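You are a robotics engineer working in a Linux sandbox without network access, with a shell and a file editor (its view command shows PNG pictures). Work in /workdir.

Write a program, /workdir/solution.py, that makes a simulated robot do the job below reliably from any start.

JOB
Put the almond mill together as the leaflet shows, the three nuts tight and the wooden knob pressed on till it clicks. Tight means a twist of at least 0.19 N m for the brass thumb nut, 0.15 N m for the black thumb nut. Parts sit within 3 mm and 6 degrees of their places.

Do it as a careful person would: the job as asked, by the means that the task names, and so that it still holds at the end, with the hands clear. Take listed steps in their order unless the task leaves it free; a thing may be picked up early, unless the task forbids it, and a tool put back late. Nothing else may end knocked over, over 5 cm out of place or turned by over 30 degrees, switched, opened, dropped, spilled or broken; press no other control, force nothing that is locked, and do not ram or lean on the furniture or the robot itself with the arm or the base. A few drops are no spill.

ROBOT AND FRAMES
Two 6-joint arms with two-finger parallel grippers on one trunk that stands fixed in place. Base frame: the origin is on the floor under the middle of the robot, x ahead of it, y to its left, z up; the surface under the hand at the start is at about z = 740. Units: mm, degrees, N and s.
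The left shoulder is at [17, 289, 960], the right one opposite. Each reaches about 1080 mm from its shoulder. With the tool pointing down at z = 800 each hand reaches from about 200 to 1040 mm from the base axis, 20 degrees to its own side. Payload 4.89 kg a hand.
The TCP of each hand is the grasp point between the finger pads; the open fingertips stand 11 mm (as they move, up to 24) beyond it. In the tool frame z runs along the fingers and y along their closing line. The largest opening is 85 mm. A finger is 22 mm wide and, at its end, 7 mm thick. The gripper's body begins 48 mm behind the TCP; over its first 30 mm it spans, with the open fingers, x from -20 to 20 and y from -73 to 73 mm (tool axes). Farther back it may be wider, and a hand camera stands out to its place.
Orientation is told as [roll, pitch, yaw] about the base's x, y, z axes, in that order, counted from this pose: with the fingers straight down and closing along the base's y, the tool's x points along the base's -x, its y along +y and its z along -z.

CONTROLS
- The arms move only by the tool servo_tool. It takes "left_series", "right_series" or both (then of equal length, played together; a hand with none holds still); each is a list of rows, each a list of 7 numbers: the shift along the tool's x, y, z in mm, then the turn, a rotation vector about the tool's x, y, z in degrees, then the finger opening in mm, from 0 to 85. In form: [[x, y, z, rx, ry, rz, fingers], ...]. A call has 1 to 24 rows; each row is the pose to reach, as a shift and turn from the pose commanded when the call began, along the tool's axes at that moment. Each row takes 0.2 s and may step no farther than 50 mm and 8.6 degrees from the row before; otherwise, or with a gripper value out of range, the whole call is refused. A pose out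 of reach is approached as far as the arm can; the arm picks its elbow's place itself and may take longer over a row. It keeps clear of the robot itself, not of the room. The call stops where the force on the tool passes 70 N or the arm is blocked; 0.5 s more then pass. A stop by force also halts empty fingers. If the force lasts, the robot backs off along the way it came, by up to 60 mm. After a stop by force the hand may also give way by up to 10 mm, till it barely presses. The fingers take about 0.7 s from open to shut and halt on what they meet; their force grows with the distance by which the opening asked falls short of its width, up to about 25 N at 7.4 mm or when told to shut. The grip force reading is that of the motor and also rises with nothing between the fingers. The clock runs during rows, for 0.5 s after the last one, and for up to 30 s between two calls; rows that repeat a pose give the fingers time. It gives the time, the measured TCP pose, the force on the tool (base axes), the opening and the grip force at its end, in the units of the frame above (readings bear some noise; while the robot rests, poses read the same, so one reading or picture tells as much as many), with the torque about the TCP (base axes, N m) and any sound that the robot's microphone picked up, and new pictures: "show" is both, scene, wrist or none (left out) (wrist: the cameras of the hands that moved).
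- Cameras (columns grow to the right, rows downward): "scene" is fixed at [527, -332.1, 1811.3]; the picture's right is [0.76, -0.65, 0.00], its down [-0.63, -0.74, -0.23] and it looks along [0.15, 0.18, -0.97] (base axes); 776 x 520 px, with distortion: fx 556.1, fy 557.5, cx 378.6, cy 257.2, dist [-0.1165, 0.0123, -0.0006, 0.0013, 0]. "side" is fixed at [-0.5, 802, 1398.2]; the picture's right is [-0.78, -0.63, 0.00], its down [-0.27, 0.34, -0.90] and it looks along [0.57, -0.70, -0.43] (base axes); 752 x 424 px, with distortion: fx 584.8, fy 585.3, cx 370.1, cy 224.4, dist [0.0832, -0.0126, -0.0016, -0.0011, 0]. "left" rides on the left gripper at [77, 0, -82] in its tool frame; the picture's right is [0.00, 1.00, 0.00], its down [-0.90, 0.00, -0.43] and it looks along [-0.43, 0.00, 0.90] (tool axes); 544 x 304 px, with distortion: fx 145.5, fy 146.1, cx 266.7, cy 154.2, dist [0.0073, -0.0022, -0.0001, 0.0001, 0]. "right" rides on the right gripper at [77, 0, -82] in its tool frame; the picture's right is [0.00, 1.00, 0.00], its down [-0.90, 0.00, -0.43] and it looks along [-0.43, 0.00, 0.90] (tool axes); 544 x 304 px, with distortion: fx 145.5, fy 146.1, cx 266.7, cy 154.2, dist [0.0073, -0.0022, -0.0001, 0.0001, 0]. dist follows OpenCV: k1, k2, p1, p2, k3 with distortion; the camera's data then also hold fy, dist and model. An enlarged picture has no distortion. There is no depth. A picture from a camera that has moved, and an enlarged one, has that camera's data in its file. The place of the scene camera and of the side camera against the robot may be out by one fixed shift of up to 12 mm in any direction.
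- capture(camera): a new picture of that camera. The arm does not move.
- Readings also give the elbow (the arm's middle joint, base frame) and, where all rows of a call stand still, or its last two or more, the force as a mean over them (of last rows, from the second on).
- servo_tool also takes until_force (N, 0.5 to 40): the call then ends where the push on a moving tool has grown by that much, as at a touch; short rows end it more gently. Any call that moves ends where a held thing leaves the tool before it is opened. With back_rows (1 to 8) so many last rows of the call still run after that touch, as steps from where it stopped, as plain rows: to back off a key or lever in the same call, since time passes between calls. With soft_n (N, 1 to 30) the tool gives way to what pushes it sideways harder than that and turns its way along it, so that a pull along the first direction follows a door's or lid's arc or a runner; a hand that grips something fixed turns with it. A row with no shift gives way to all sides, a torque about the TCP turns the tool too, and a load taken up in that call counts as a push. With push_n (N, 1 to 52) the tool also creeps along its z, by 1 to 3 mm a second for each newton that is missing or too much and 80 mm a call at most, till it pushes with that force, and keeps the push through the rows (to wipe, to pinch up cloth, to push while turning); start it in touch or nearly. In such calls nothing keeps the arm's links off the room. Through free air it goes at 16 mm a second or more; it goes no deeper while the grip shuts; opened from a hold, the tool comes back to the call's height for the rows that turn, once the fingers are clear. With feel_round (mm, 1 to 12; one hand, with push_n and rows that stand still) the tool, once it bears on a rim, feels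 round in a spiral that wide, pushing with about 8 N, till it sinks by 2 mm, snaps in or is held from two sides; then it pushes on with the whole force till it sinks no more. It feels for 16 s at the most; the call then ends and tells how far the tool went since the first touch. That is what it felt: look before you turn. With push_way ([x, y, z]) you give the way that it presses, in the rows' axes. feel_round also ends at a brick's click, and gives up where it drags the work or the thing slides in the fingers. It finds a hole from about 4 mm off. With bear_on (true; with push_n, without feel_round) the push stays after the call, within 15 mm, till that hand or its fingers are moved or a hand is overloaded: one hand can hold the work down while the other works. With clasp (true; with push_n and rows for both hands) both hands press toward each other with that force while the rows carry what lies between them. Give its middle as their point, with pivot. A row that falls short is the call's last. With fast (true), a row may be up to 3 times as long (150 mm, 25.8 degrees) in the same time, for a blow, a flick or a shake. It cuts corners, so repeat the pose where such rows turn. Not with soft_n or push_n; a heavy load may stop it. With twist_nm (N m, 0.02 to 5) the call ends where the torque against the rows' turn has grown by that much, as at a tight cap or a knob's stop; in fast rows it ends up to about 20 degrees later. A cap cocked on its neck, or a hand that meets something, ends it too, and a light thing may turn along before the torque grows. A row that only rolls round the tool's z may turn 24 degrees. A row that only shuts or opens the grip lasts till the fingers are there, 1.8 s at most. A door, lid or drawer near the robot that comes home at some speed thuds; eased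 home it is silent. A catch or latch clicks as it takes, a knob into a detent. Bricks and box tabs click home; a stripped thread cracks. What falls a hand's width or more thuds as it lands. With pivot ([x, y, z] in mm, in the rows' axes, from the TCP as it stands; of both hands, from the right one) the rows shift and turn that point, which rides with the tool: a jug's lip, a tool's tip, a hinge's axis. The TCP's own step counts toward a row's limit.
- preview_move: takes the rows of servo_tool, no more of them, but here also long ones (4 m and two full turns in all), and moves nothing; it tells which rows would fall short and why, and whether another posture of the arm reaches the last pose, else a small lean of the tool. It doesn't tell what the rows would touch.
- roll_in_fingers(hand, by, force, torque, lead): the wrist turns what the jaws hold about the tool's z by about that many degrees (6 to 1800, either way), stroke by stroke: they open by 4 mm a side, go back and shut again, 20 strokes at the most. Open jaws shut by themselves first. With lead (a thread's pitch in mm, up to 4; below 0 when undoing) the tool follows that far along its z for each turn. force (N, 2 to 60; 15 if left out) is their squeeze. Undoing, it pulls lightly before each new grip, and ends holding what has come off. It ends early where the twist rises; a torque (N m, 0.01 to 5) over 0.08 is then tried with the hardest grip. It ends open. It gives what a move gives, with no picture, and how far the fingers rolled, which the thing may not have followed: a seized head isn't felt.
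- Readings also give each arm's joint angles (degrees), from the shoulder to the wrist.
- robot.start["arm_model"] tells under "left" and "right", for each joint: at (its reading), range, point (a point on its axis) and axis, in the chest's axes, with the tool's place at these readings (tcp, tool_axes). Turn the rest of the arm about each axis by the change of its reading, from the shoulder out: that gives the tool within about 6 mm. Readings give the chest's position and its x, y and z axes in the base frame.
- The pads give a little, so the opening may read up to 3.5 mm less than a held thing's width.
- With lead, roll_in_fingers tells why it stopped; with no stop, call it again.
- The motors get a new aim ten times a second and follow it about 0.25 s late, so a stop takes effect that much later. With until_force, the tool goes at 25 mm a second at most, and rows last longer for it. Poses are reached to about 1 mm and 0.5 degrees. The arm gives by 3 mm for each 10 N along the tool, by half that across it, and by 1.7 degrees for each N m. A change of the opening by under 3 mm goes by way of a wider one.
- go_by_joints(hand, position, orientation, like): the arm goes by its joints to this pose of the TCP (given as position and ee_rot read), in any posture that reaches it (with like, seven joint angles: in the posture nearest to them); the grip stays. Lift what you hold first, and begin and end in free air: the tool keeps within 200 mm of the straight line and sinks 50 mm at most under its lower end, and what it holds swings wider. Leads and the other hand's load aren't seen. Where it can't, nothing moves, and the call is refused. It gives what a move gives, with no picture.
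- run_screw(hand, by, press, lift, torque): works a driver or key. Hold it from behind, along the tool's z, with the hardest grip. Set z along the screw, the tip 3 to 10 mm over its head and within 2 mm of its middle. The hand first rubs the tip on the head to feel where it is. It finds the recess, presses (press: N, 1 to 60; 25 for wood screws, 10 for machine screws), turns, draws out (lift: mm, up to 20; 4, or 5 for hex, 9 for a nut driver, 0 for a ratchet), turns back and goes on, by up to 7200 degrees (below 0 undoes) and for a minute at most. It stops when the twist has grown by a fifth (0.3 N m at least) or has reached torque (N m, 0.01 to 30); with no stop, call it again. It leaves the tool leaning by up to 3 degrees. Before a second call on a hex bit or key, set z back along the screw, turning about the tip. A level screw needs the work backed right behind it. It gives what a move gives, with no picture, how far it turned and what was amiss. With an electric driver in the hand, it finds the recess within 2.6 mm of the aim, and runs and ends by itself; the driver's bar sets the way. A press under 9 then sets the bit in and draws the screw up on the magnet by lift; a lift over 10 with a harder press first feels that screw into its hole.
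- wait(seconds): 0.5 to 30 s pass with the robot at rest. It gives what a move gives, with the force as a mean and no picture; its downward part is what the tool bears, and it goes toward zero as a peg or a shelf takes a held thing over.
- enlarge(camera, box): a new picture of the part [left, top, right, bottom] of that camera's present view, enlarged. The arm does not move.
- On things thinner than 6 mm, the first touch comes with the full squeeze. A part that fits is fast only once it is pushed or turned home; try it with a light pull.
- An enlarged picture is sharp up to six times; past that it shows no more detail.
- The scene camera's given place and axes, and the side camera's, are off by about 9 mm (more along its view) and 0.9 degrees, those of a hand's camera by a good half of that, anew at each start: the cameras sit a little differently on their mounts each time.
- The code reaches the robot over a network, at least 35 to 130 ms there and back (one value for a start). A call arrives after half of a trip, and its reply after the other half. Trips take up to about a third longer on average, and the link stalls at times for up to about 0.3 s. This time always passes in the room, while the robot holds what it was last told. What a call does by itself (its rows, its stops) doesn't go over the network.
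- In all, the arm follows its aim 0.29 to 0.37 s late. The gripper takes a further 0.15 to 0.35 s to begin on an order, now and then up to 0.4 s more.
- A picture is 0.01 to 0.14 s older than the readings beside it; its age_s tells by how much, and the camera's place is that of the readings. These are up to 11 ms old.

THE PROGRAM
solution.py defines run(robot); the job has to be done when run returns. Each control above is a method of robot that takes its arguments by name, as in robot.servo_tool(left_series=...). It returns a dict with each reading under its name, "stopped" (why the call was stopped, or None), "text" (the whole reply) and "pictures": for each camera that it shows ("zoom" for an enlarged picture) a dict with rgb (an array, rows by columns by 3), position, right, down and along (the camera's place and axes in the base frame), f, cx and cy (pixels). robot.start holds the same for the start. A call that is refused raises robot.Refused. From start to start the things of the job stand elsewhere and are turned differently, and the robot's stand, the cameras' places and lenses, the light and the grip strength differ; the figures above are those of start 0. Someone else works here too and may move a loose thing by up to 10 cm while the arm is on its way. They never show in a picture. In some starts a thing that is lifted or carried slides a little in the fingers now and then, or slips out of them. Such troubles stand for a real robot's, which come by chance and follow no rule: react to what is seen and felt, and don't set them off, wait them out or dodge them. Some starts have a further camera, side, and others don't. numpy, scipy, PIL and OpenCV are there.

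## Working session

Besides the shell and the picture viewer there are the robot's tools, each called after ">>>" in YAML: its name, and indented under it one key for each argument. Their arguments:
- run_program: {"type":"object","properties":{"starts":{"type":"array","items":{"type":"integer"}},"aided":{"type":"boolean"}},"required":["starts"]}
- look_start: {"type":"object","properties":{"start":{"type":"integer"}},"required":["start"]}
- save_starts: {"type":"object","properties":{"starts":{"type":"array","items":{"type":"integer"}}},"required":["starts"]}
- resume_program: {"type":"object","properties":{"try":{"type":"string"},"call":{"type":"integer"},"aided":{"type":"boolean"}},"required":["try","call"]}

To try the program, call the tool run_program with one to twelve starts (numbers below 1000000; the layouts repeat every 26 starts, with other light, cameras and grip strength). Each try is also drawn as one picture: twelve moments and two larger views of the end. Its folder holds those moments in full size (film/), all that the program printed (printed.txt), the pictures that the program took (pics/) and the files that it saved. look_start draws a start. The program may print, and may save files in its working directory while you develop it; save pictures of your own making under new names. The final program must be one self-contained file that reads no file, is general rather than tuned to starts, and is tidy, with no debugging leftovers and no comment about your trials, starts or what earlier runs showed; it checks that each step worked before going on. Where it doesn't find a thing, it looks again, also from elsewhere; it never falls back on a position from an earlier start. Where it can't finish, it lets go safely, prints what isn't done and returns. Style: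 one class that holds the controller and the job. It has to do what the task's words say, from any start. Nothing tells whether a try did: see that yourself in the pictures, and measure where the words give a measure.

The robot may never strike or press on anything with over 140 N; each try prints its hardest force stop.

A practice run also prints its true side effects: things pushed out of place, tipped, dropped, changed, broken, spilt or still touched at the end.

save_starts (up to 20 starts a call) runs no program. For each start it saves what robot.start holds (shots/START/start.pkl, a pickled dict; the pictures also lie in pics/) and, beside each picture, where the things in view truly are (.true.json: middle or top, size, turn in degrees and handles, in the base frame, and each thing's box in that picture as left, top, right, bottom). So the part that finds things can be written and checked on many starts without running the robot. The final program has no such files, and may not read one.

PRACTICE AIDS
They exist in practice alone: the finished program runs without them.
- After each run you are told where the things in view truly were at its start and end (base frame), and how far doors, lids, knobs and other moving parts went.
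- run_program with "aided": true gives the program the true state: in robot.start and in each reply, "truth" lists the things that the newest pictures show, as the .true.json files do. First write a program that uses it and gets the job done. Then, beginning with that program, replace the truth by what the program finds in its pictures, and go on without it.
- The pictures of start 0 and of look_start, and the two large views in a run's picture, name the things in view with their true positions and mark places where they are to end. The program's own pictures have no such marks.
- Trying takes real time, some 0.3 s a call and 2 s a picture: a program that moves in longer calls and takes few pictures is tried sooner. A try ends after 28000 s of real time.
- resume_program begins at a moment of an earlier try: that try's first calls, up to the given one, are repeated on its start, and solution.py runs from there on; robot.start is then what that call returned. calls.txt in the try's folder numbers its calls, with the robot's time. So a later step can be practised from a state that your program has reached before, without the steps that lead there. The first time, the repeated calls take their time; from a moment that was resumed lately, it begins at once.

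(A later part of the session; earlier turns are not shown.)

```bash
cd /workdir; head -c 2500 runs/013_start0/printed.txt | cut -c1-220; grep fit runs/013_start0/log.txt | cut -c1-150
```

```text
bronze bush left tool [0.1, 0.0, -38.8] call 273
  catch 28.3 try 0 from [ 0.95  0.08 31.94  0.02 -0.32  0.29] to [ 0.41  0.07 27.24] push -0.5
  catch 7.3 try 0 from [ 0.16  0.06  9.94  0.15  0.17 -0.22] to [0.01 0.63 5.85] push 0.3
  seat [-0.06  0.44 -0.05  0.17  0.26 -0.22] push 2.9
  seen [ 0.61  0.11  0.    0.    0.   -0.01] 0.82 call 291
red collar right tool [0.0, 0.4, -23.2] call 302
  catch 11.3 try 0 from [-0.2   0.33 15.78 -0.1  -0.14 -0.12] to [-0.27 -0.03  8.88] push -0.4
  seat [-0.31  0.11 -0.22 -0.   -0.14 -0.12] push 3.1
  seen [-0.56  0.05  0.    0.    0.   -0.  ] 0.71 call 317
   T red collar [ -1.58   0.23 160.95] yaw 0 tilt 0
mill crank right tool [-0.2, -0.3, 153.9] call 328
  catch 6.8 try 0 from [ 0.49 -0.73 10.73  0.1  -0.19 -0.22] to [-0.01 -0.74  5.45] push -1.0
  seat [-0.14 -0.52  0.86  0.2   0.01 -0.13] push 5.9
  seen [-0.69 -0.62  0.    0.    0.   -0.16] 0.41 call 342
   T mill crank [  0.5   -1.12 163.95] yaw -4 tilt 7
355 [-0.12 -0.24 14.68 -0.    0.15  0.01]
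356 [ 0.06 -0.42 11.08 -0.    0.05  0.01] 1.1
357 [ 0.16 -0.4  10.78 -0.    0.05  0.01] 1.5
358 [-1.   -0.78  7.68 -0.    0.05  0.01] -4.5
359 [-0.9  -0.77  7.28 -0.    0.05  0.01] 1.8000000000000003
360 [-0.85 -0.75  7.28 -0.    0.15  0.01] 3.6
361 [-0.77 -0.64  7.28 -0.    0.15  0.01] 0.6999999999999997
365 t690 roll  {'twist_nm': 0.08} R [742.1, -94.2, 952.9] [0.2, 0.2, -144.7] F[-0.3, 0.1, -0.4] T[0.03, 0.0, 0.01] w25.9  
   T mill crank [ -1.45  -2.17 158.95] yaw -158 tilt 11
   T black thumb nut [ -1.14  -0.58 186.95] yaw 55 tilt 0
369 t700 roll  {'twist_nm': 0.08} R [741.9, -93.8, 951.9] [0.3, 0.1, -144.4] F[0.9, -0.6, -0.4] T[-0.06, -0.11, 0.01] w25.8  
   T mill crank [ -2.62  -1.96 157.95] yaw -157 tilt 11
   T black thumb nut [ -2.05  -0.98 185.95] yaw 97 tilt 0
373 t709 roll  {'twist_nm': 0.08} R [741.9, -94.5, 951.0] [0.2, 0.2, -144.9] F[0.1, -0.4, -0.1] T[-0.01, -0.02, -0.01] w25.3  
   T mill crank [ -1.45  -2.17 158.95] yaw -158 tilt 11
   T black thumb nut [ -0.74  -1.5  184.95] yaw 138 tilt 0
377 t720 roll  {'twist_nm': 0.08} R [741.7, -94.6, 949.8] [0.2, 0.2, -144.5] F[-1.1, -0.2, -0.3] T[-0.01, 0.01, 0.01] w25.9  
   T mill crank [ -1.45  -2.17 159.95] yaw -158 tilt 10
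   T black thumb nut [ -0.74  -1.5  183.95] yaw 179 tilt 0
  fit 265.1 find_loose/fit_on_level sup 0.78 n 115 [ 0.3 -0.2  0.  -0. ] -> [863.3 212.3 740. ] 158.0
  fit 270.1 take/check_hold sup 0.64 n 74 [-0.23  0.03  0.    0.    0.  ] -> [862.53 211.89 775.8 ] 158.1
  fit 272.1 bring/find_mill sup 0.74 n 676 [ 0.2   0.11 -0.01] -> [743.33 -93.79 740.05] -23.6
  fit 273.1 bring/check_hold sup 0.65 n 74 [-0.01  0.02  0.01  0.    0.  ] -> [741.54 -93.89 958.5 ] 156.2
  fit 291.1 simple/fit_on_level sup 0.82 n 55 [-0.1   0.14  0.   -0.01] -> [742.73 -93.65 884.06] 156.4
  fit 294.1 find_loose/fit_on_level sup 0.67 n 131 [ 0.09  0.03  0.   -0.  ] -> [ 616.59 -473.97  740.  ] -64.0
  fit 299.1 take/check_hold sup 0.69 n 90 [-0.21 -0.02 -0.03  0.02 -0.  ] -> [ 616.95 -473.96  775.93] -64.2
  fit 301.1 bring/find_mill sup 0.79 n 553 [ 0.02 -0.06  0.  ] -> [743.36 -93.85 740.05] -23.6
  fit 302.1 bring/check_hold sup 0.68 n 90 [ 0.03 -0.01 -0.01  0.04 -0.  ] -> [741.88 -93.52 956.14] -23.2
  fit 317.1 simple/fit_on_level sup 0.71 n 113 [ 0.   -0.23  0.   -0.  ] -> [742.86 -93.58 901.06] -23.6
  fit 319.1 find_loose/fit_on_level sup 0.97 n 172 [-0.3   0.03  0.02  0.22] -> [ 619.51 -265.48  740.02] -138.3
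  fit 324.1 take/check_hold sup 0.83 n 135 [ 0.13 -0.04 -0.02  0.06  0.16] -> [ 619.02 -265.09  775.54] -138.2
  fit 327.1 bring/find_mill sup 0.80 n 228 [-0.   -0.04 -0.01] -> [743.35 -93.89 740.05] -23.6
  fit 328.1 bring/check_hold sup 0.86 n 133 [-0.45 -0.   -0.07 -0.17 -0.01] -> [743.58 -93.61 958.64] -26.0
  fit 342.1 simple/fit_on_level sup 0.41 n 145 [ 0.11 -0.25  0.   -0.16] -> [742.47 -94.13 912.86] -26.5
  fit 345.1 find_loose/fit_on_level sup 0.68 n 151 [ 0.24 -0.35  0.   -0.  ] -> [ 540.74 -378.85  740.  ] -25.0
  fit 350.1 take/check_hold sup 0.53 n 116 [-0.26 -0.01 -0.03 -0.07 -0.  ] -> [ 540.16 -380.09  775.33] -25.2
  fit 352.1 bring/find_mill sup 0.79 n 634 [-0.08 -0.04 -0.01] -> [743.28 -93.92 740.05] -23.6
  fit 353.1 bring/check_hold sup 0.60 n 118 [-0.31 -0.01 -0.01  0.12  0.  ] -> [743.82 -93.44 956.23] -8.6
```

```bash
cd /workdir; ls; ls dev dev/src; wc -l dev/src/* dev/*.py; cat dev/mk.sh
```

```text
dev
pics
runs
shots
solution.py
start0
dev:
a.png
b.png
base.py
body.pkl
c.png
cal0.py
cal1.py
col0.py
d.png
dims.py
dims2.py
e1.py
e2.py
e3.py
fake.py
g0.png
g1.png
geo.py
harness.py
ld.py
leaf.png
leaf_a.png
leaf_b.png
leaf_c.png
m.py
mk.sh
mosaic.py
room0.py
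shapes0.py
src
t0.py
t1.py
u.py
x1.py
x2.py
x3.py
xlib.py

dev/src:
a_geo.py
b_parts.py
c_vision.py
e_ctrl.py
g_job.py
  199 dev/src/a_geo.py
  122 dev/src/b_parts.py
  117 dev/src/c_vision.py
  422 dev/src/e_ctrl.py
   82 dev/src/g_job.py
   51 dev/base.py
   22 dev/cal0.py
   25 dev/cal1.py
   19 dev/col0.py
   47 dev/dims.py
   48 dev/dims2.py
   29 dev/e1.py
   13 dev/e2.py
   47 dev/e3.py
   25 dev/fake.py
  266 dev/geo.py
   66 dev/harness.py
    5 dev/ld.py
    5 dev/m.py
   28 dev/mosaic.py
   33 dev/room0.py
   14 dev/shapes0.py
    7 dev/t0.py
    9 dev/t1.py
   31 dev/u.py
   39 dev/x1.py
   24 dev/x2.py
   50 dev/x3.py
   24 dev/xlib.py
 1869 total
#!/bin/bash
# mk.sh EXP : solution.py = src + harness + EXP
cd /workdir/dev; cat src/[a-y]_*.py harness.py "$1" > ../solution.py; python3 -c "import ast;ast.parse(open('../solution.py').read())"
```

```bash
cd /workdir/dev; cat src/a_geo.py src/b_parts.py
```

```text
"""Puts the almond mill together in the leaflet's order. Units: mm, degrees, N."""

from functools import lru_cache
from itertools import product
from types import SimpleNamespace as Rec

import cv2
import numpy as np
from scipy.optimize import least_squares
from scipy.spatial.distance import cdist
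from scipy.spatial.transform import Rotation

# ---------------------------------------------------------------- poses


def pose(xyz=(0, 0, 0), yaw=0.0, pitch=0.0, roll=0.0):
    """A 4 x 4 pose: turned about x, then y, then z, then shifted."""
    m = shift(*xyz)
    m[:3, :3] = Rotation.from_euler("xyz", [roll, pitch, yaw], degrees=True).as_matrix()
    return m


def shift(x=0.0, y=0.0, z=0.0):
    m = np.eye(4)
    m[:3, 3] = x, y, z
    return m


def twist(v):
    """The pose of a shift and a rotation vector."""
    m = shift(*v[:3])
    m[:3, :3] = cv2.Rodrigues(np.radians(np.array(v[3:6], float)))[0]
    return m


def untwist(m):
    return np.r_[m[:3, 3], Rotation.from_matrix(m[:3, :3]).as_rotvec(degrees=True)]


def spin(angle):
    return twist([0, 0, 0, 0, 0, angle])


def nudged(m, v):
    """m turned about its own origin and shifted, both along the outer frame's axes."""
    return shift(*m[:3, 3]) @ twist(v) @ shift(*-m[:3, 3]) @ m


def raised(m, height):
    return shift(z=height) @ m


def inv(m):
    out = np.eye(4)
    out[:3, :3] = m[:3, :3].T
    out[:3, 3] = -m[:3, :3].T @ m[:3, 3]
    return out


def apply(m, points):
    """The points carried by one pose, or by each of a stack of poses."""
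    if m.ndim == 3:
        return points @ m[:, :3, :3].transpose(0, 2, 1) + m[:, None, :3, 3]
    return np.asarray(points, float) @ m[:3, :3].T + m[:3, 3]


def length(v):
    return np.linalg.norm(v, axis=-1)


def unit(v):
    return v / np.maximum(length(v), 1e-9)[..., None]


def wrap(angle, period=360.0):
    return (angle + period / 2) % period - period / 2


def bearing(v):
    return np.degrees(np.arctan2(v[1], v[0]))


def lattice(*axes):
    return np.stack(np.meshgrid(*axes, indexing="ij"), -1).reshape(-1, len(axes))


def span(reach, step):
    """Even steps from -reach to reach, zero among them."""
    n = int(np.ceil(reach / step))
    return np.linspace(-reach, reach, 2 * n + 1)


# ---------------------------------------------------------------- shapes


def lathe(*profile, x=0.0, y=0.0):
    """A solid of revolution about z from (radius, height) pairs."""
    r, z = np.array(profile, float).T
    return Rec(r=r, z=z, lo=np.array([-r.max(), -r.max(), z[0]]), hi=np.array([r.max(), r.max(), z[-1]]),
               at=shift(x, y))


def cylinder(radius, z0, z1, x=0.0, y=0.0):
    return lathe((radius, z0), (radius, z1), x=x, y=y)


def box(x0, x1, y0, y1, z0, z1, at=shift()):
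    return Rec(r=None, lo=np.array([x0, y0, z0], float), hi=np.array([x1, y1, z1], float), at=at)


def square(half, z0, z1):
    return box(-half, half, -half, half, z0, z1)


def gap(solid, points):
    """A lower bound of the points' distances from the solid, below zero inside it."""
    x, y, z = np.moveaxis((points - solid.at[:3, 3]) @ solid.at[:3, :3], -1, 0)
    ends = np.maximum(solid.lo[2] - z, z - solid.hi[2])
    if solid.r is not None:
        return np.maximum(ends, np.sqrt(x * x + y * y) - np.interp(z, solid.z, solid.r))
    sides = np.maximum(np.maximum(solid.lo[0] - x, x - solid.hi[0]), np.maximum(solid.lo[1] - y, y - solid.hi[1]))
    return np.maximum(ends, sides)


def inside(form, points, grow=0.0):
    hit = np.all((points > form.lo - grow) & (points < form.hi + grow), axis=-1)
    near = points[hit]
    filled = np.any([gap(solid, near) < grow for solid in form.solids], axis=0)
    for hole in form.holes:
        filled &= gap(hole, near) > -grow
    hit[hit] = filled
    return hit


def skin(solid, step):
    """Points that cover the solid's surface."""
    counts = np.clip(np.ceil((solid.hi - solid.lo) / step).astype(int) + 1, 2, 16)
    u = lattice(*(np.linspace(-1, 1, n) for n in counts))
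    u = u[abs(u).max(1) > 0.999]
    p = (solid.lo + solid.hi + u * (solid.hi - solid.lo)) / 2
    if solid.r is not None:
        p[:, :2] = unit(u[:, :2]) * (abs(u[:, :2]).max(1) * np.interp(p[:, 2], solid.z, solid.r))[:, None]
    return apply(solid.at, p)


def shape(solids, holes=(), grain=6.0):
    """Solids less holes, with points all over the solids and a ball round them."""
    points = np.vstack([skin(solid, grain) for solid in solids])
    lo, hi = points.min(0), points.max(0)
    return Rec(solids=list(solids), holes=list(holes), skin=points, lo=lo - 0.5, hi=hi + 0.5,
               middle=(lo + hi) / 2, radius=length(points - (lo + hi) / 2).max())


def rims(solid, step):
    """Points and tangents along the circles of a lathe or the twelve edges of a box."""
    runs = []
    if solid.r is None:
        for a in range(3):
            n = int(np.clip((solid.hi[a] - solid.lo[a]) / step, 5, 40))
            axes = [(solid.lo[k], solid.hi[k]) for k in range(3)]
            axes[a] = np.linspace(solid.lo[a], solid.hi[a], n + 2)[1:-1]
            runs.append((lattice(*axes), np.tile(np.eye(3)[a], (4 * n, 1))))
    else:
        for r, z in zip(solid.r, solid.z):
            a = np.linspace(0, 2 * np.pi, int(np.clip(2 * np.pi * r / step, 20, 72)), endpoint=False)
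            runs.append((np.c_[r * np.cos(a), r * np.sin(a), z + 0 * a], np.c_[-np.sin(a), np.cos(a), 0 * a]))
    return [(apply(solid.at, p), t @ solid.at[:3, :3].T) for p, t in runs]


def creases(form, step):
    """Points, tangents and outward directions along the sharp edges of the shape's surface."""
    p, t = (np.vstack(v) for v in zip(*(run for s in form.solids + form.holes for run in rims(s, step))))
    u = unit(np.cross(t, np.where(abs(t[:, 2:]) > 0.9, [1, 0, 0], [0, 0, 1])))
    a = (np.arange(24)[:, None, None] + 0.5) * np.pi / 12
    ways = np.cos(a) * u + np.sin(a) * np.cross(t, u)
    free = ~inside(form, p + 0.3 * ways)
    share = free.mean(0)
    keep = (share > 0.1) & (share < 0.9) & (abs(share - 0.5) > 0.06)
    return p[keep], t[keep], unit((ways * free[..., None]).sum(0))[keep]


def flanks(form, eye, step):
    """Points, tangents and outward directions along the lathes' sides as seen from eye."""
    for solid in (s for s in form.solids if s.r is not None):
        e = eye - solid.at[:3, 3]
        for r0, r1, z0, z1 in zip(solid.r, solid.r[1:], solid.z, solid.z[1:]):
            slope = (r1 - r0) / (z1 - z0)
            cosine = (r0 + slope * (e[2] - z0)) / max(length(e[:2]), 1e-6)
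            if abs(cosine) > 0.95 or z1 - z0 < 2:
                continue
            n = int(np.clip((z1 - z0) / step, 2, 30))
            k = (np.arange(n)[:, None] + 0.5) / n
            for a in np.arctan2(e[1], e[0]) + np.array([-1, 1]) * np.arccos(cosine):
                d = np.array([np.cos(a), np.sin(a), 0])
                along = (r1 - r0) * d + [0, 0, z1 - z0]
                yield (apply(solid.at, r0 * d + [0, 0, z0] + k * along), np.tile(unit(along), (n, 1)),
                       np.tile(unit(d - [0, 0, slope]), (n, 1)))


# ---------------------------------------------------------------- the mill's parts

POST = 62.0
CRANK_PIN = 76.3
CRANK_BEARING = -35.0


def part(name, solids, holes, width, band, floor, turns=None, grip_x=None, step=1.5):
    """A kind of part, standing on its origin.

    The pads take it where it is `width` wide, between the heights in `band`, and keep above `floor`:
    across its y at grip_x, else across its axis. `turns` is the turn that leaves it unchanged, None if any does.
    """
    form = shape(solids, holes, grain=4 * step)
    return Rec(name=name, form=form, step=step, creases=creases(form, step), width=width, band=band, floor=floor,
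               turns=turns, grip_x=grip_x)


BODY = part(
    "mill body",
    [box(-85, 85, -60, 60, 0, 6), box(-73.2, -28.8, -45.3, 48.2, 6, 44.5), box(28.8, 73.2, -45.3, 48.2, 6, 44.5),
     box(-28.8, 28.8, 42, 48.2, 6, 44.5), box(-75, 75, -45.1, 51.1, 44.5, 55.5), cylinder(32, 55.5, 61),
     *(cylinder(6.4, 55.5, 144, x) for x in (-POST, POST)),
     *(lathe((2.9, 144), (2.9, 162), (2, 163), x=x) for x in (-POST, POST))],
    [lathe((26.6, 55.5), (26.6, 59.5), (27.2, 61), (27.2, 80)), cylinder(8.05, 44, 55.5),
     *(cylinder(4.25, 44, 55.5, y=y) for y in (-17.5, 17.5))],
    width=64, band=(57, 61), floor=56.7, turns=360, step=3)
DRAWER = part(
    "flour drawer",
    [box(0, 83.3, -27.8, 27.8, 0, 33.3), box(-4.9, 0, -29.5, 29.5, 0, 40),
     box(-26.2, -16, -7, 7, 13.8, 27.8), box(-16, -4.9, -4, 4, 16.8, 24.8)],
    [box(3, 81, -25.4, 25.4, 3, 33.3)], width=55.6, band=(10, 32), floor=9, turns=360, grip_x=14.5, step=2.5)
BUSH = part("bronze bush", [cylinder(7.4, 0, 8), cylinder(11.8, 8, 17)], [lathe((6, 0), (5.3, 1), (5.3, 17))],
            width=23.6, band=(9, 17), floor=10.5)
SPINDLE = part(
    "mill spindle",
    [lathe((4, 0), (5, 1.5), (5, 15)), cylinder(9, 15, 19.2), square(5.04, 19.2, 37.3), cylinder(4.95, 37.3, 123.2),
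     square(3.45, 123.2, 130.3), cylinder(2.7, 130.3, 143)], [], width=9.9, band=(92, 122), floor=85, turns=90)
CONE = part("grinding cone", [lathe((15.5, 0), (15.5, 5), (10.9, 22))], [square(5.4, 0, 22)],
            width=32, band=(0, 5), floor=1.3, turns=90)
RING = part("grinding ring", [cylinder(26.05, 0, 30)], [lathe((19.1, 0), (21.5, 30))],
            width=52.1, band=(14, 30), floor=12, step=2)
HOPPER = part("mill hopper", [lathe((29.8, 0), (29.8, 28), (38.3, 53))],
              [cylinder(26.7, 0, 8), lathe((22.1, 8), (35.7, 53))], width=76.6, band=(50, 53), floor=38, step=2.5)
BRIDGE = part("mill bridge", [box(-76, 76, -13, 13, 0, 8)],
              [cylinder(8.25, 0, 8), *(cylinder(3.7, 0, 8, x) for x in (-POST, POST))],
              width=26, band=(0, 8), floor=1.5, turns=180, grip_x=0, step=2.5)
BRASS_NUT = part("brass thumb nut", [cylinder(7.5, 0, 3.8), cylinder(12.9, 3.8, 14)], [cylinder(2.95, 0, 14)],
                 width=25.8, band=(4, 14), floor=4)
COLLAR = part("red collar", [cylinder(14.05, 0, 12)], [cylinder(5.3, 0, 12)], width=28.4, band=(0, 12), floor=2)
CRANK = part("mill crank", [box(-11.9, 88.2, -11, 11, 0, 7.4), cylinder(4, 7.4, 24, CRANK_PIN)],
             [square(3.95, 0, 7.4)], width=22, band=(0, 7.4), floor=1.5, turns=360, grip_x=8, step=2)
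BLACK_NUT = part("black thumb nut", [cylinder(7.9, 0, 4.8), cylinder(12.4, 4.8, 16), lathe((9, 16), (5.8, 19))],
                 [cylinder(2.9, 0, 13)], width=25.6, band=(5, 16), floor=4.5)
KNOB = part("wooden knob", [lathe((11.45, 0), (11.45, 17), (14.5, 24), (14.5, 32.8), (8.5, 39))],
            [cylinder(4.2, 0, 17)], width=29, band=(24, 33), floor=15)
BLOCK = part("parts block", [box(-85, 85, -30, 30, 0, 20)], [cylinder(6, 5, 20, x) for x in (-50, 0, 50)],
             width=60, band=(0, 20), floor=2, turns=180, grip_x=0, step=3)

# ---------------------------------------------------------------- the robot

SIDES = {"left": 1, "right": -1}
DOWN = np.diag([-1.0, 1.0, -1.0, 1.0])
CAMERA_MOUNT = shift(77, 0, -82) @ pose(pitch=-25.44) @ spin(90)
UPPER_ARM, FOREARM, WRIST_SIDE, WRIST_AHEAD, WRIST_TO_TCP = 425.0, 392.0, 134.0, 100.0, 242.0
FULL_OPENING = 85.0


def pointing(xyz, yaw, tilt=0.0):
    """A tool pose whose fingers lean from straight down toward the heading yaw."""
    return pose(xyz, yaw, -tilt) @ DOWN


def finger_tip(opening):
    """How far the fingertips stand beyond the TCP."""
    return np.sqrt(57.5 ** 2 - (opening / 2 - 5.1) ** 2) - 32.7


@lru_cache(maxsize=None)
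def gripper(opening):
    """The hand's shape in the tool frame."""
    def link(y0, z0, y1, z1, half_width, side):
        at = side @ pose((0, y0, z0), roll=bearing((y1 - y0, z1 - z0)))
        return box(-half_width, half_width, 0, np.hypot(y1 - y0, z1 - z0), -7, 7, at)

    tip, y = finger_tip(opening), opening / 2
    solids = [box(-20, 20, -42, 42, -100, -48), cylinder(38, -200, -98), box(-57, -33, -15, 15, -125, -85),
              box(64, 101, -15, 15, -119, -85), box(38, 70, -10, 10, -125, -105)]
    for side in (spin(0), spin(180)):
        solids += [box(-11, 11, y, y + 7.5, tip - 37.5, tip, side), box(-8, 8, y + 7.5, y + 13, tip - 38, tip - 6, side),
                   box(-15, 15, y + 3, y + 31, tip - 57, tip - 38, side),
                   link(13, -58, y + 9, tip - 45, 19, side), link(59, -90, y + 24, tip - 50, 12, side)]
    return shape(solids, grain=8.0)


def arm_posture(side, base, tools):
    """For a stack of tool poses: balls that cover the arm, room left in its joints, and its last joint's turn."""
    z = tools[:, :3, 2]
    wrist = tools[:, :3, 3] - WRIST_TO_TCP * z
    w = wrist - base
    radius = length(w[:, :2])
    heading = np.arctan2(w[:, 1], w[:, 0]) + side * np.arcsin(np.minimum(WRIST_SIDE / radius, 1))
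    ahead = np.c_[np.cos(heading), np.sin(heading), 0 * heading]
    left = np.c_[-np.sin(heading), np.cos(heading), 0 * heading]
    u = unit(np.cross(z, left))
    bend = wrist - WRIST_AHEAD * u
    out, up = ((bend - base) * ahead).sum(1), (bend - base)[:, 2]
    stretch = np.hypot(out, up)
    lift = np.arctan2(up, out) + np.arccos(np.clip(
        (UPPER_ARM ** 2 + stretch ** 2 - FOREARM ** 2) / (2 * UPPER_ARM * stretch), -1, 1))
    elbow = base + UPPER_ARM * (np.cos(lift)[:, None] * ahead + np.sin(lift)[:, None] * [0, 0, 1])
    inward = -side * WRIST_SIDE * left
    links = [(base + inward, elbow + inward, 6, 58), (elbow + inward, elbow, 3, 62), (elbow, bend - inward, 8, 47),
             (bend - inward, bend, 4, 52), (bend, wrist, 3, 48), (wrist - 15 * z, wrist + 30 * z, 2, 45)]
    balls = np.stack([a + k * (b - a) for a, b, n, _ in links for k in np.linspace(0, 1, n)], 1)
    radii = np.concatenate([np.full(n, float(r)) for _, _, n, r in links])
    roll = np.degrees(np.arctan2(-(u * tools[:, :3, 1]).sum(1), -(u * tools[:, :3, 0]).sum(1)))
    room = np.array([(UPPER_ARM + FOREARM - 10 - stretch) / 4, (stretch - 190) / 4, (radius - 190) / 4,
                     (170 - abs(roll)) / 3, 60 * (0.96 - abs((z * left).sum(1)))]).min(1)
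    return Rec(balls=balls, radii=radii, room=room, heading=np.degrees(heading), roll=roll)
```

```bash
cd /workdir/dev; cat src/c_vision.py
```

```text
# ---------------------------------------------------------------- pictures

RAY = np.cumsum(np.linspace(0.4, 6, 100))[:, None]


def make_view(picture, camera=None):
    """A picture with its camera's pose, its tones for edge finding and its field of edge directions."""
    if camera is None:
        camera = shift(*picture["position"])
        camera[:3, :3] = Rotation.from_matrix(np.c_[picture["right"], picture["down"], picture["along"]]).as_matrix()
    rgb = np.asarray(picture["rgb"], np.float32)
    tone = cv2.GaussianBlur(16 * np.sqrt(rgb + 12), (0, 0), 0.8)
    dx, dy = (cv2.Sobel(tone, -1, *order, scale=0.25) for order in ((1, 0), (0, 1)))
    energy = (dx * dx + dy * dy).sum(-1) + 1e-6
    field = np.dstack([(dx * dx - dy * dy).sum(-1), 2 * (dx * dy).sum(-1)])
    field /= (np.sqrt(energy) * (np.sqrt(energy) + 15))[..., None]
    return Rec(rgb=rgb, tone=tone, field=field, camera=camera, f=float(picture["f"]), covers=[],
               centre=np.array([picture["cx"], picture["cy"]], float), size=np.array(rgb.shape[1::-1]))


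def project(view, points):
    """Pixels of points that are given in the camera's frame."""
    return view.f * points[..., :2] / np.maximum(points[..., 2:], 1.0) + view.centre


def sample(image, pixels, border=cv2.BORDER_REPLICATE):
    flat = pixels.reshape(pixels.shape[0], -1, 2).astype(np.float32)
    got = cv2.remap(image, flat, None, cv2.INTER_LINEAR, borderMode=border)
    return got.reshape(pixels.shape[:-1] + image.shape[2:])


def hidden(view, points, covers):
    """Which points lie behind one of the covers, each a (shape, pose, margin)."""
    way = view.camera[:3, 3] - points
    rays = points + np.minimum(RAY, length(way) - 40)[..., None] * unit(way)
    behind = np.zeros(len(points), bool)
    for form, at, margin in covers:
        near = ~behind & (length(np.cross(apply(at, form.middle) - points, unit(way))) < form.radius + margin)
        if near.any():
            behind[near] = inside(form, apply(inv(at), rays[:, near]), margin).any(0)
    return behind


def edges_seen(view, kind, at, covers=()):
    """The samples of a part's edges that should show in the picture when it stands at this pose."""
    eye = apply(inv(at), view.camera[:3, 3])
    p, t, out = (np.vstack(v) for v in zip(kind.creases, *flanks(kind.form, eye, kind.step)))
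    keep = ~hidden(view, apply(at, p + 0.2 * out), [(kind.form, at, 0.0), *view.covers, *covers])
    keep &= length(np.cross(t, unit(eye - p))) > 0.25
    edges = Rec(points=p[keep], tangents=t[keep])
    pixels = edge_pixels(view, edges, at)[0]
    keep = np.all((pixels > 2) & (pixels < view.size - 3), axis=1)
    return Rec(points=edges.points[keep], tangents=edges.tangents[keep])


def edge_pixels(view, edges, at):
    """Pixels and directions of the edge samples, for one pose or a stack of them."""
    seen_at = inv(view.camera) @ at
    pixels = project(view, apply(seen_at, edges.points))
    return pixels, unit(project(view, apply(seen_at, edges.points + 0.1 * edges.tangents)) - pixels)


def search(view, edges, poses, shifts, step):
    """The pose and shift (step mm apart) that lay the edges best on the picture's, with their score."""
    if len(edges.points) < 10:
        return poses[0], 0.0
    middle = apply(poses[0], edges.points.mean(0))
    eye = inv(view.camera)
    blur = 0.5 * step * view.f / apply(eye, middle)[2]
    field = cv2.GaussianBlur(view.field, (0, 0), max(blur, 0.5)) * max(1.0, blur / 2) ** 0.5
    few = slice(None, None, len(edges.points) // 300 + 1)
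    edges = Rec(points=edges.points[few], tangents=edges.tangents[few])
    best = poses[0], -1.0
    for at in poses:
        tx, ty = edge_pixels(view, edges, at)[1].T
        pixels = project(view, apply(eye @ at, edges.points) + (shifts @ eye[:3, :3].T)[:, None])
        got = sample(field, pixels, cv2.BORDER_CONSTANT)
        score = (got[..., 0] @ (ty * ty - tx * tx) - got[..., 1] @ (2 * tx * ty)) / len(tx)
        if score.max() > best[1]:
            best = shift(*shifts[score.argmax()]) @ at, score.max()
    return best


def nearest_edges(view, pixels, along, reach):
    """For each sample, the offset along its normal of the likeliest edge within reach pixels, and its weight."""
    offsets = span(reach + 2, 0.5)
    line = pixels[:, None] + offsets[:, None] * (along[:, ::-1] * [-1, 1])[:, None]
    tone = sum(sample(view.tone, line + k * along[:, None]) for k in (-1.5, 0, 1.5)) / 3
    c = length(tone[:, 4:] - tone[:, :-4])
    before, here, after, offsets = c[:, :-2], c[:, 1:-1], c[:, 2:], offsets[3:-3]
    peak = (here >= before) & (here > after) & (here > 3.5)
    best = np.arange(len(c)), (peak * here / (here + 25) * np.exp(-1.4 * (offsets / reach) ** 2)).argmax(1)
    fine = 0.25 * (before - after)[best] / np.minimum((before - 2 * here + after)[best], -1e-6)
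    return offsets[best[1]] + np.clip(fine, -0.5, 0.5), (peak * here / (here + 12))[best]


def refine(view, edges, placed, sigma, reaches=(6, 4, 2.5, 2, 2)):
    """Fits x, known to be zero within sigma, so that the edges at the pose placed(x) meet the picture's."""
    sigma = np.maximum(np.array(sigma, float), 1e-3)
    x = np.zeros(len(sigma))
    if len(edges.points) < 10:
        return Rec(x=x, pose=placed(x), support=0.0, count=0)
    for reach in reaches:
        pixels, along = edge_pixels(view, edges, placed(x))
        offset, weight = nearest_edges(view, pixels, along, reach)
        moved = edge_pixels(view, edges, np.array([placed(x + 0.01 * d) for d in np.eye(len(x))]))[0] - pixels
        slopes = (moved * along[:, ::-1] * [-1, 1]).sum(-1).T / 0.01
        step = np.zeros(len(x))
        for _ in range(8):
            w = 0.25 * weight / (1 + ((offset - slopes @ step) / (0.3 * reach)) ** 2) ** 2
            step = np.linalg.solve(slopes.T @ (w[:, None] * slopes) + np.diag(sigma ** -2),
                                   slopes.T @ (w * offset) - x / sigma ** 2)
        x = x + step
    met = (weight > 0.3) & (abs(offset - slopes @ step) < 1.3)
    return Rec(x=x, pose=placed(x), support=met.mean(), count=len(met))
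```

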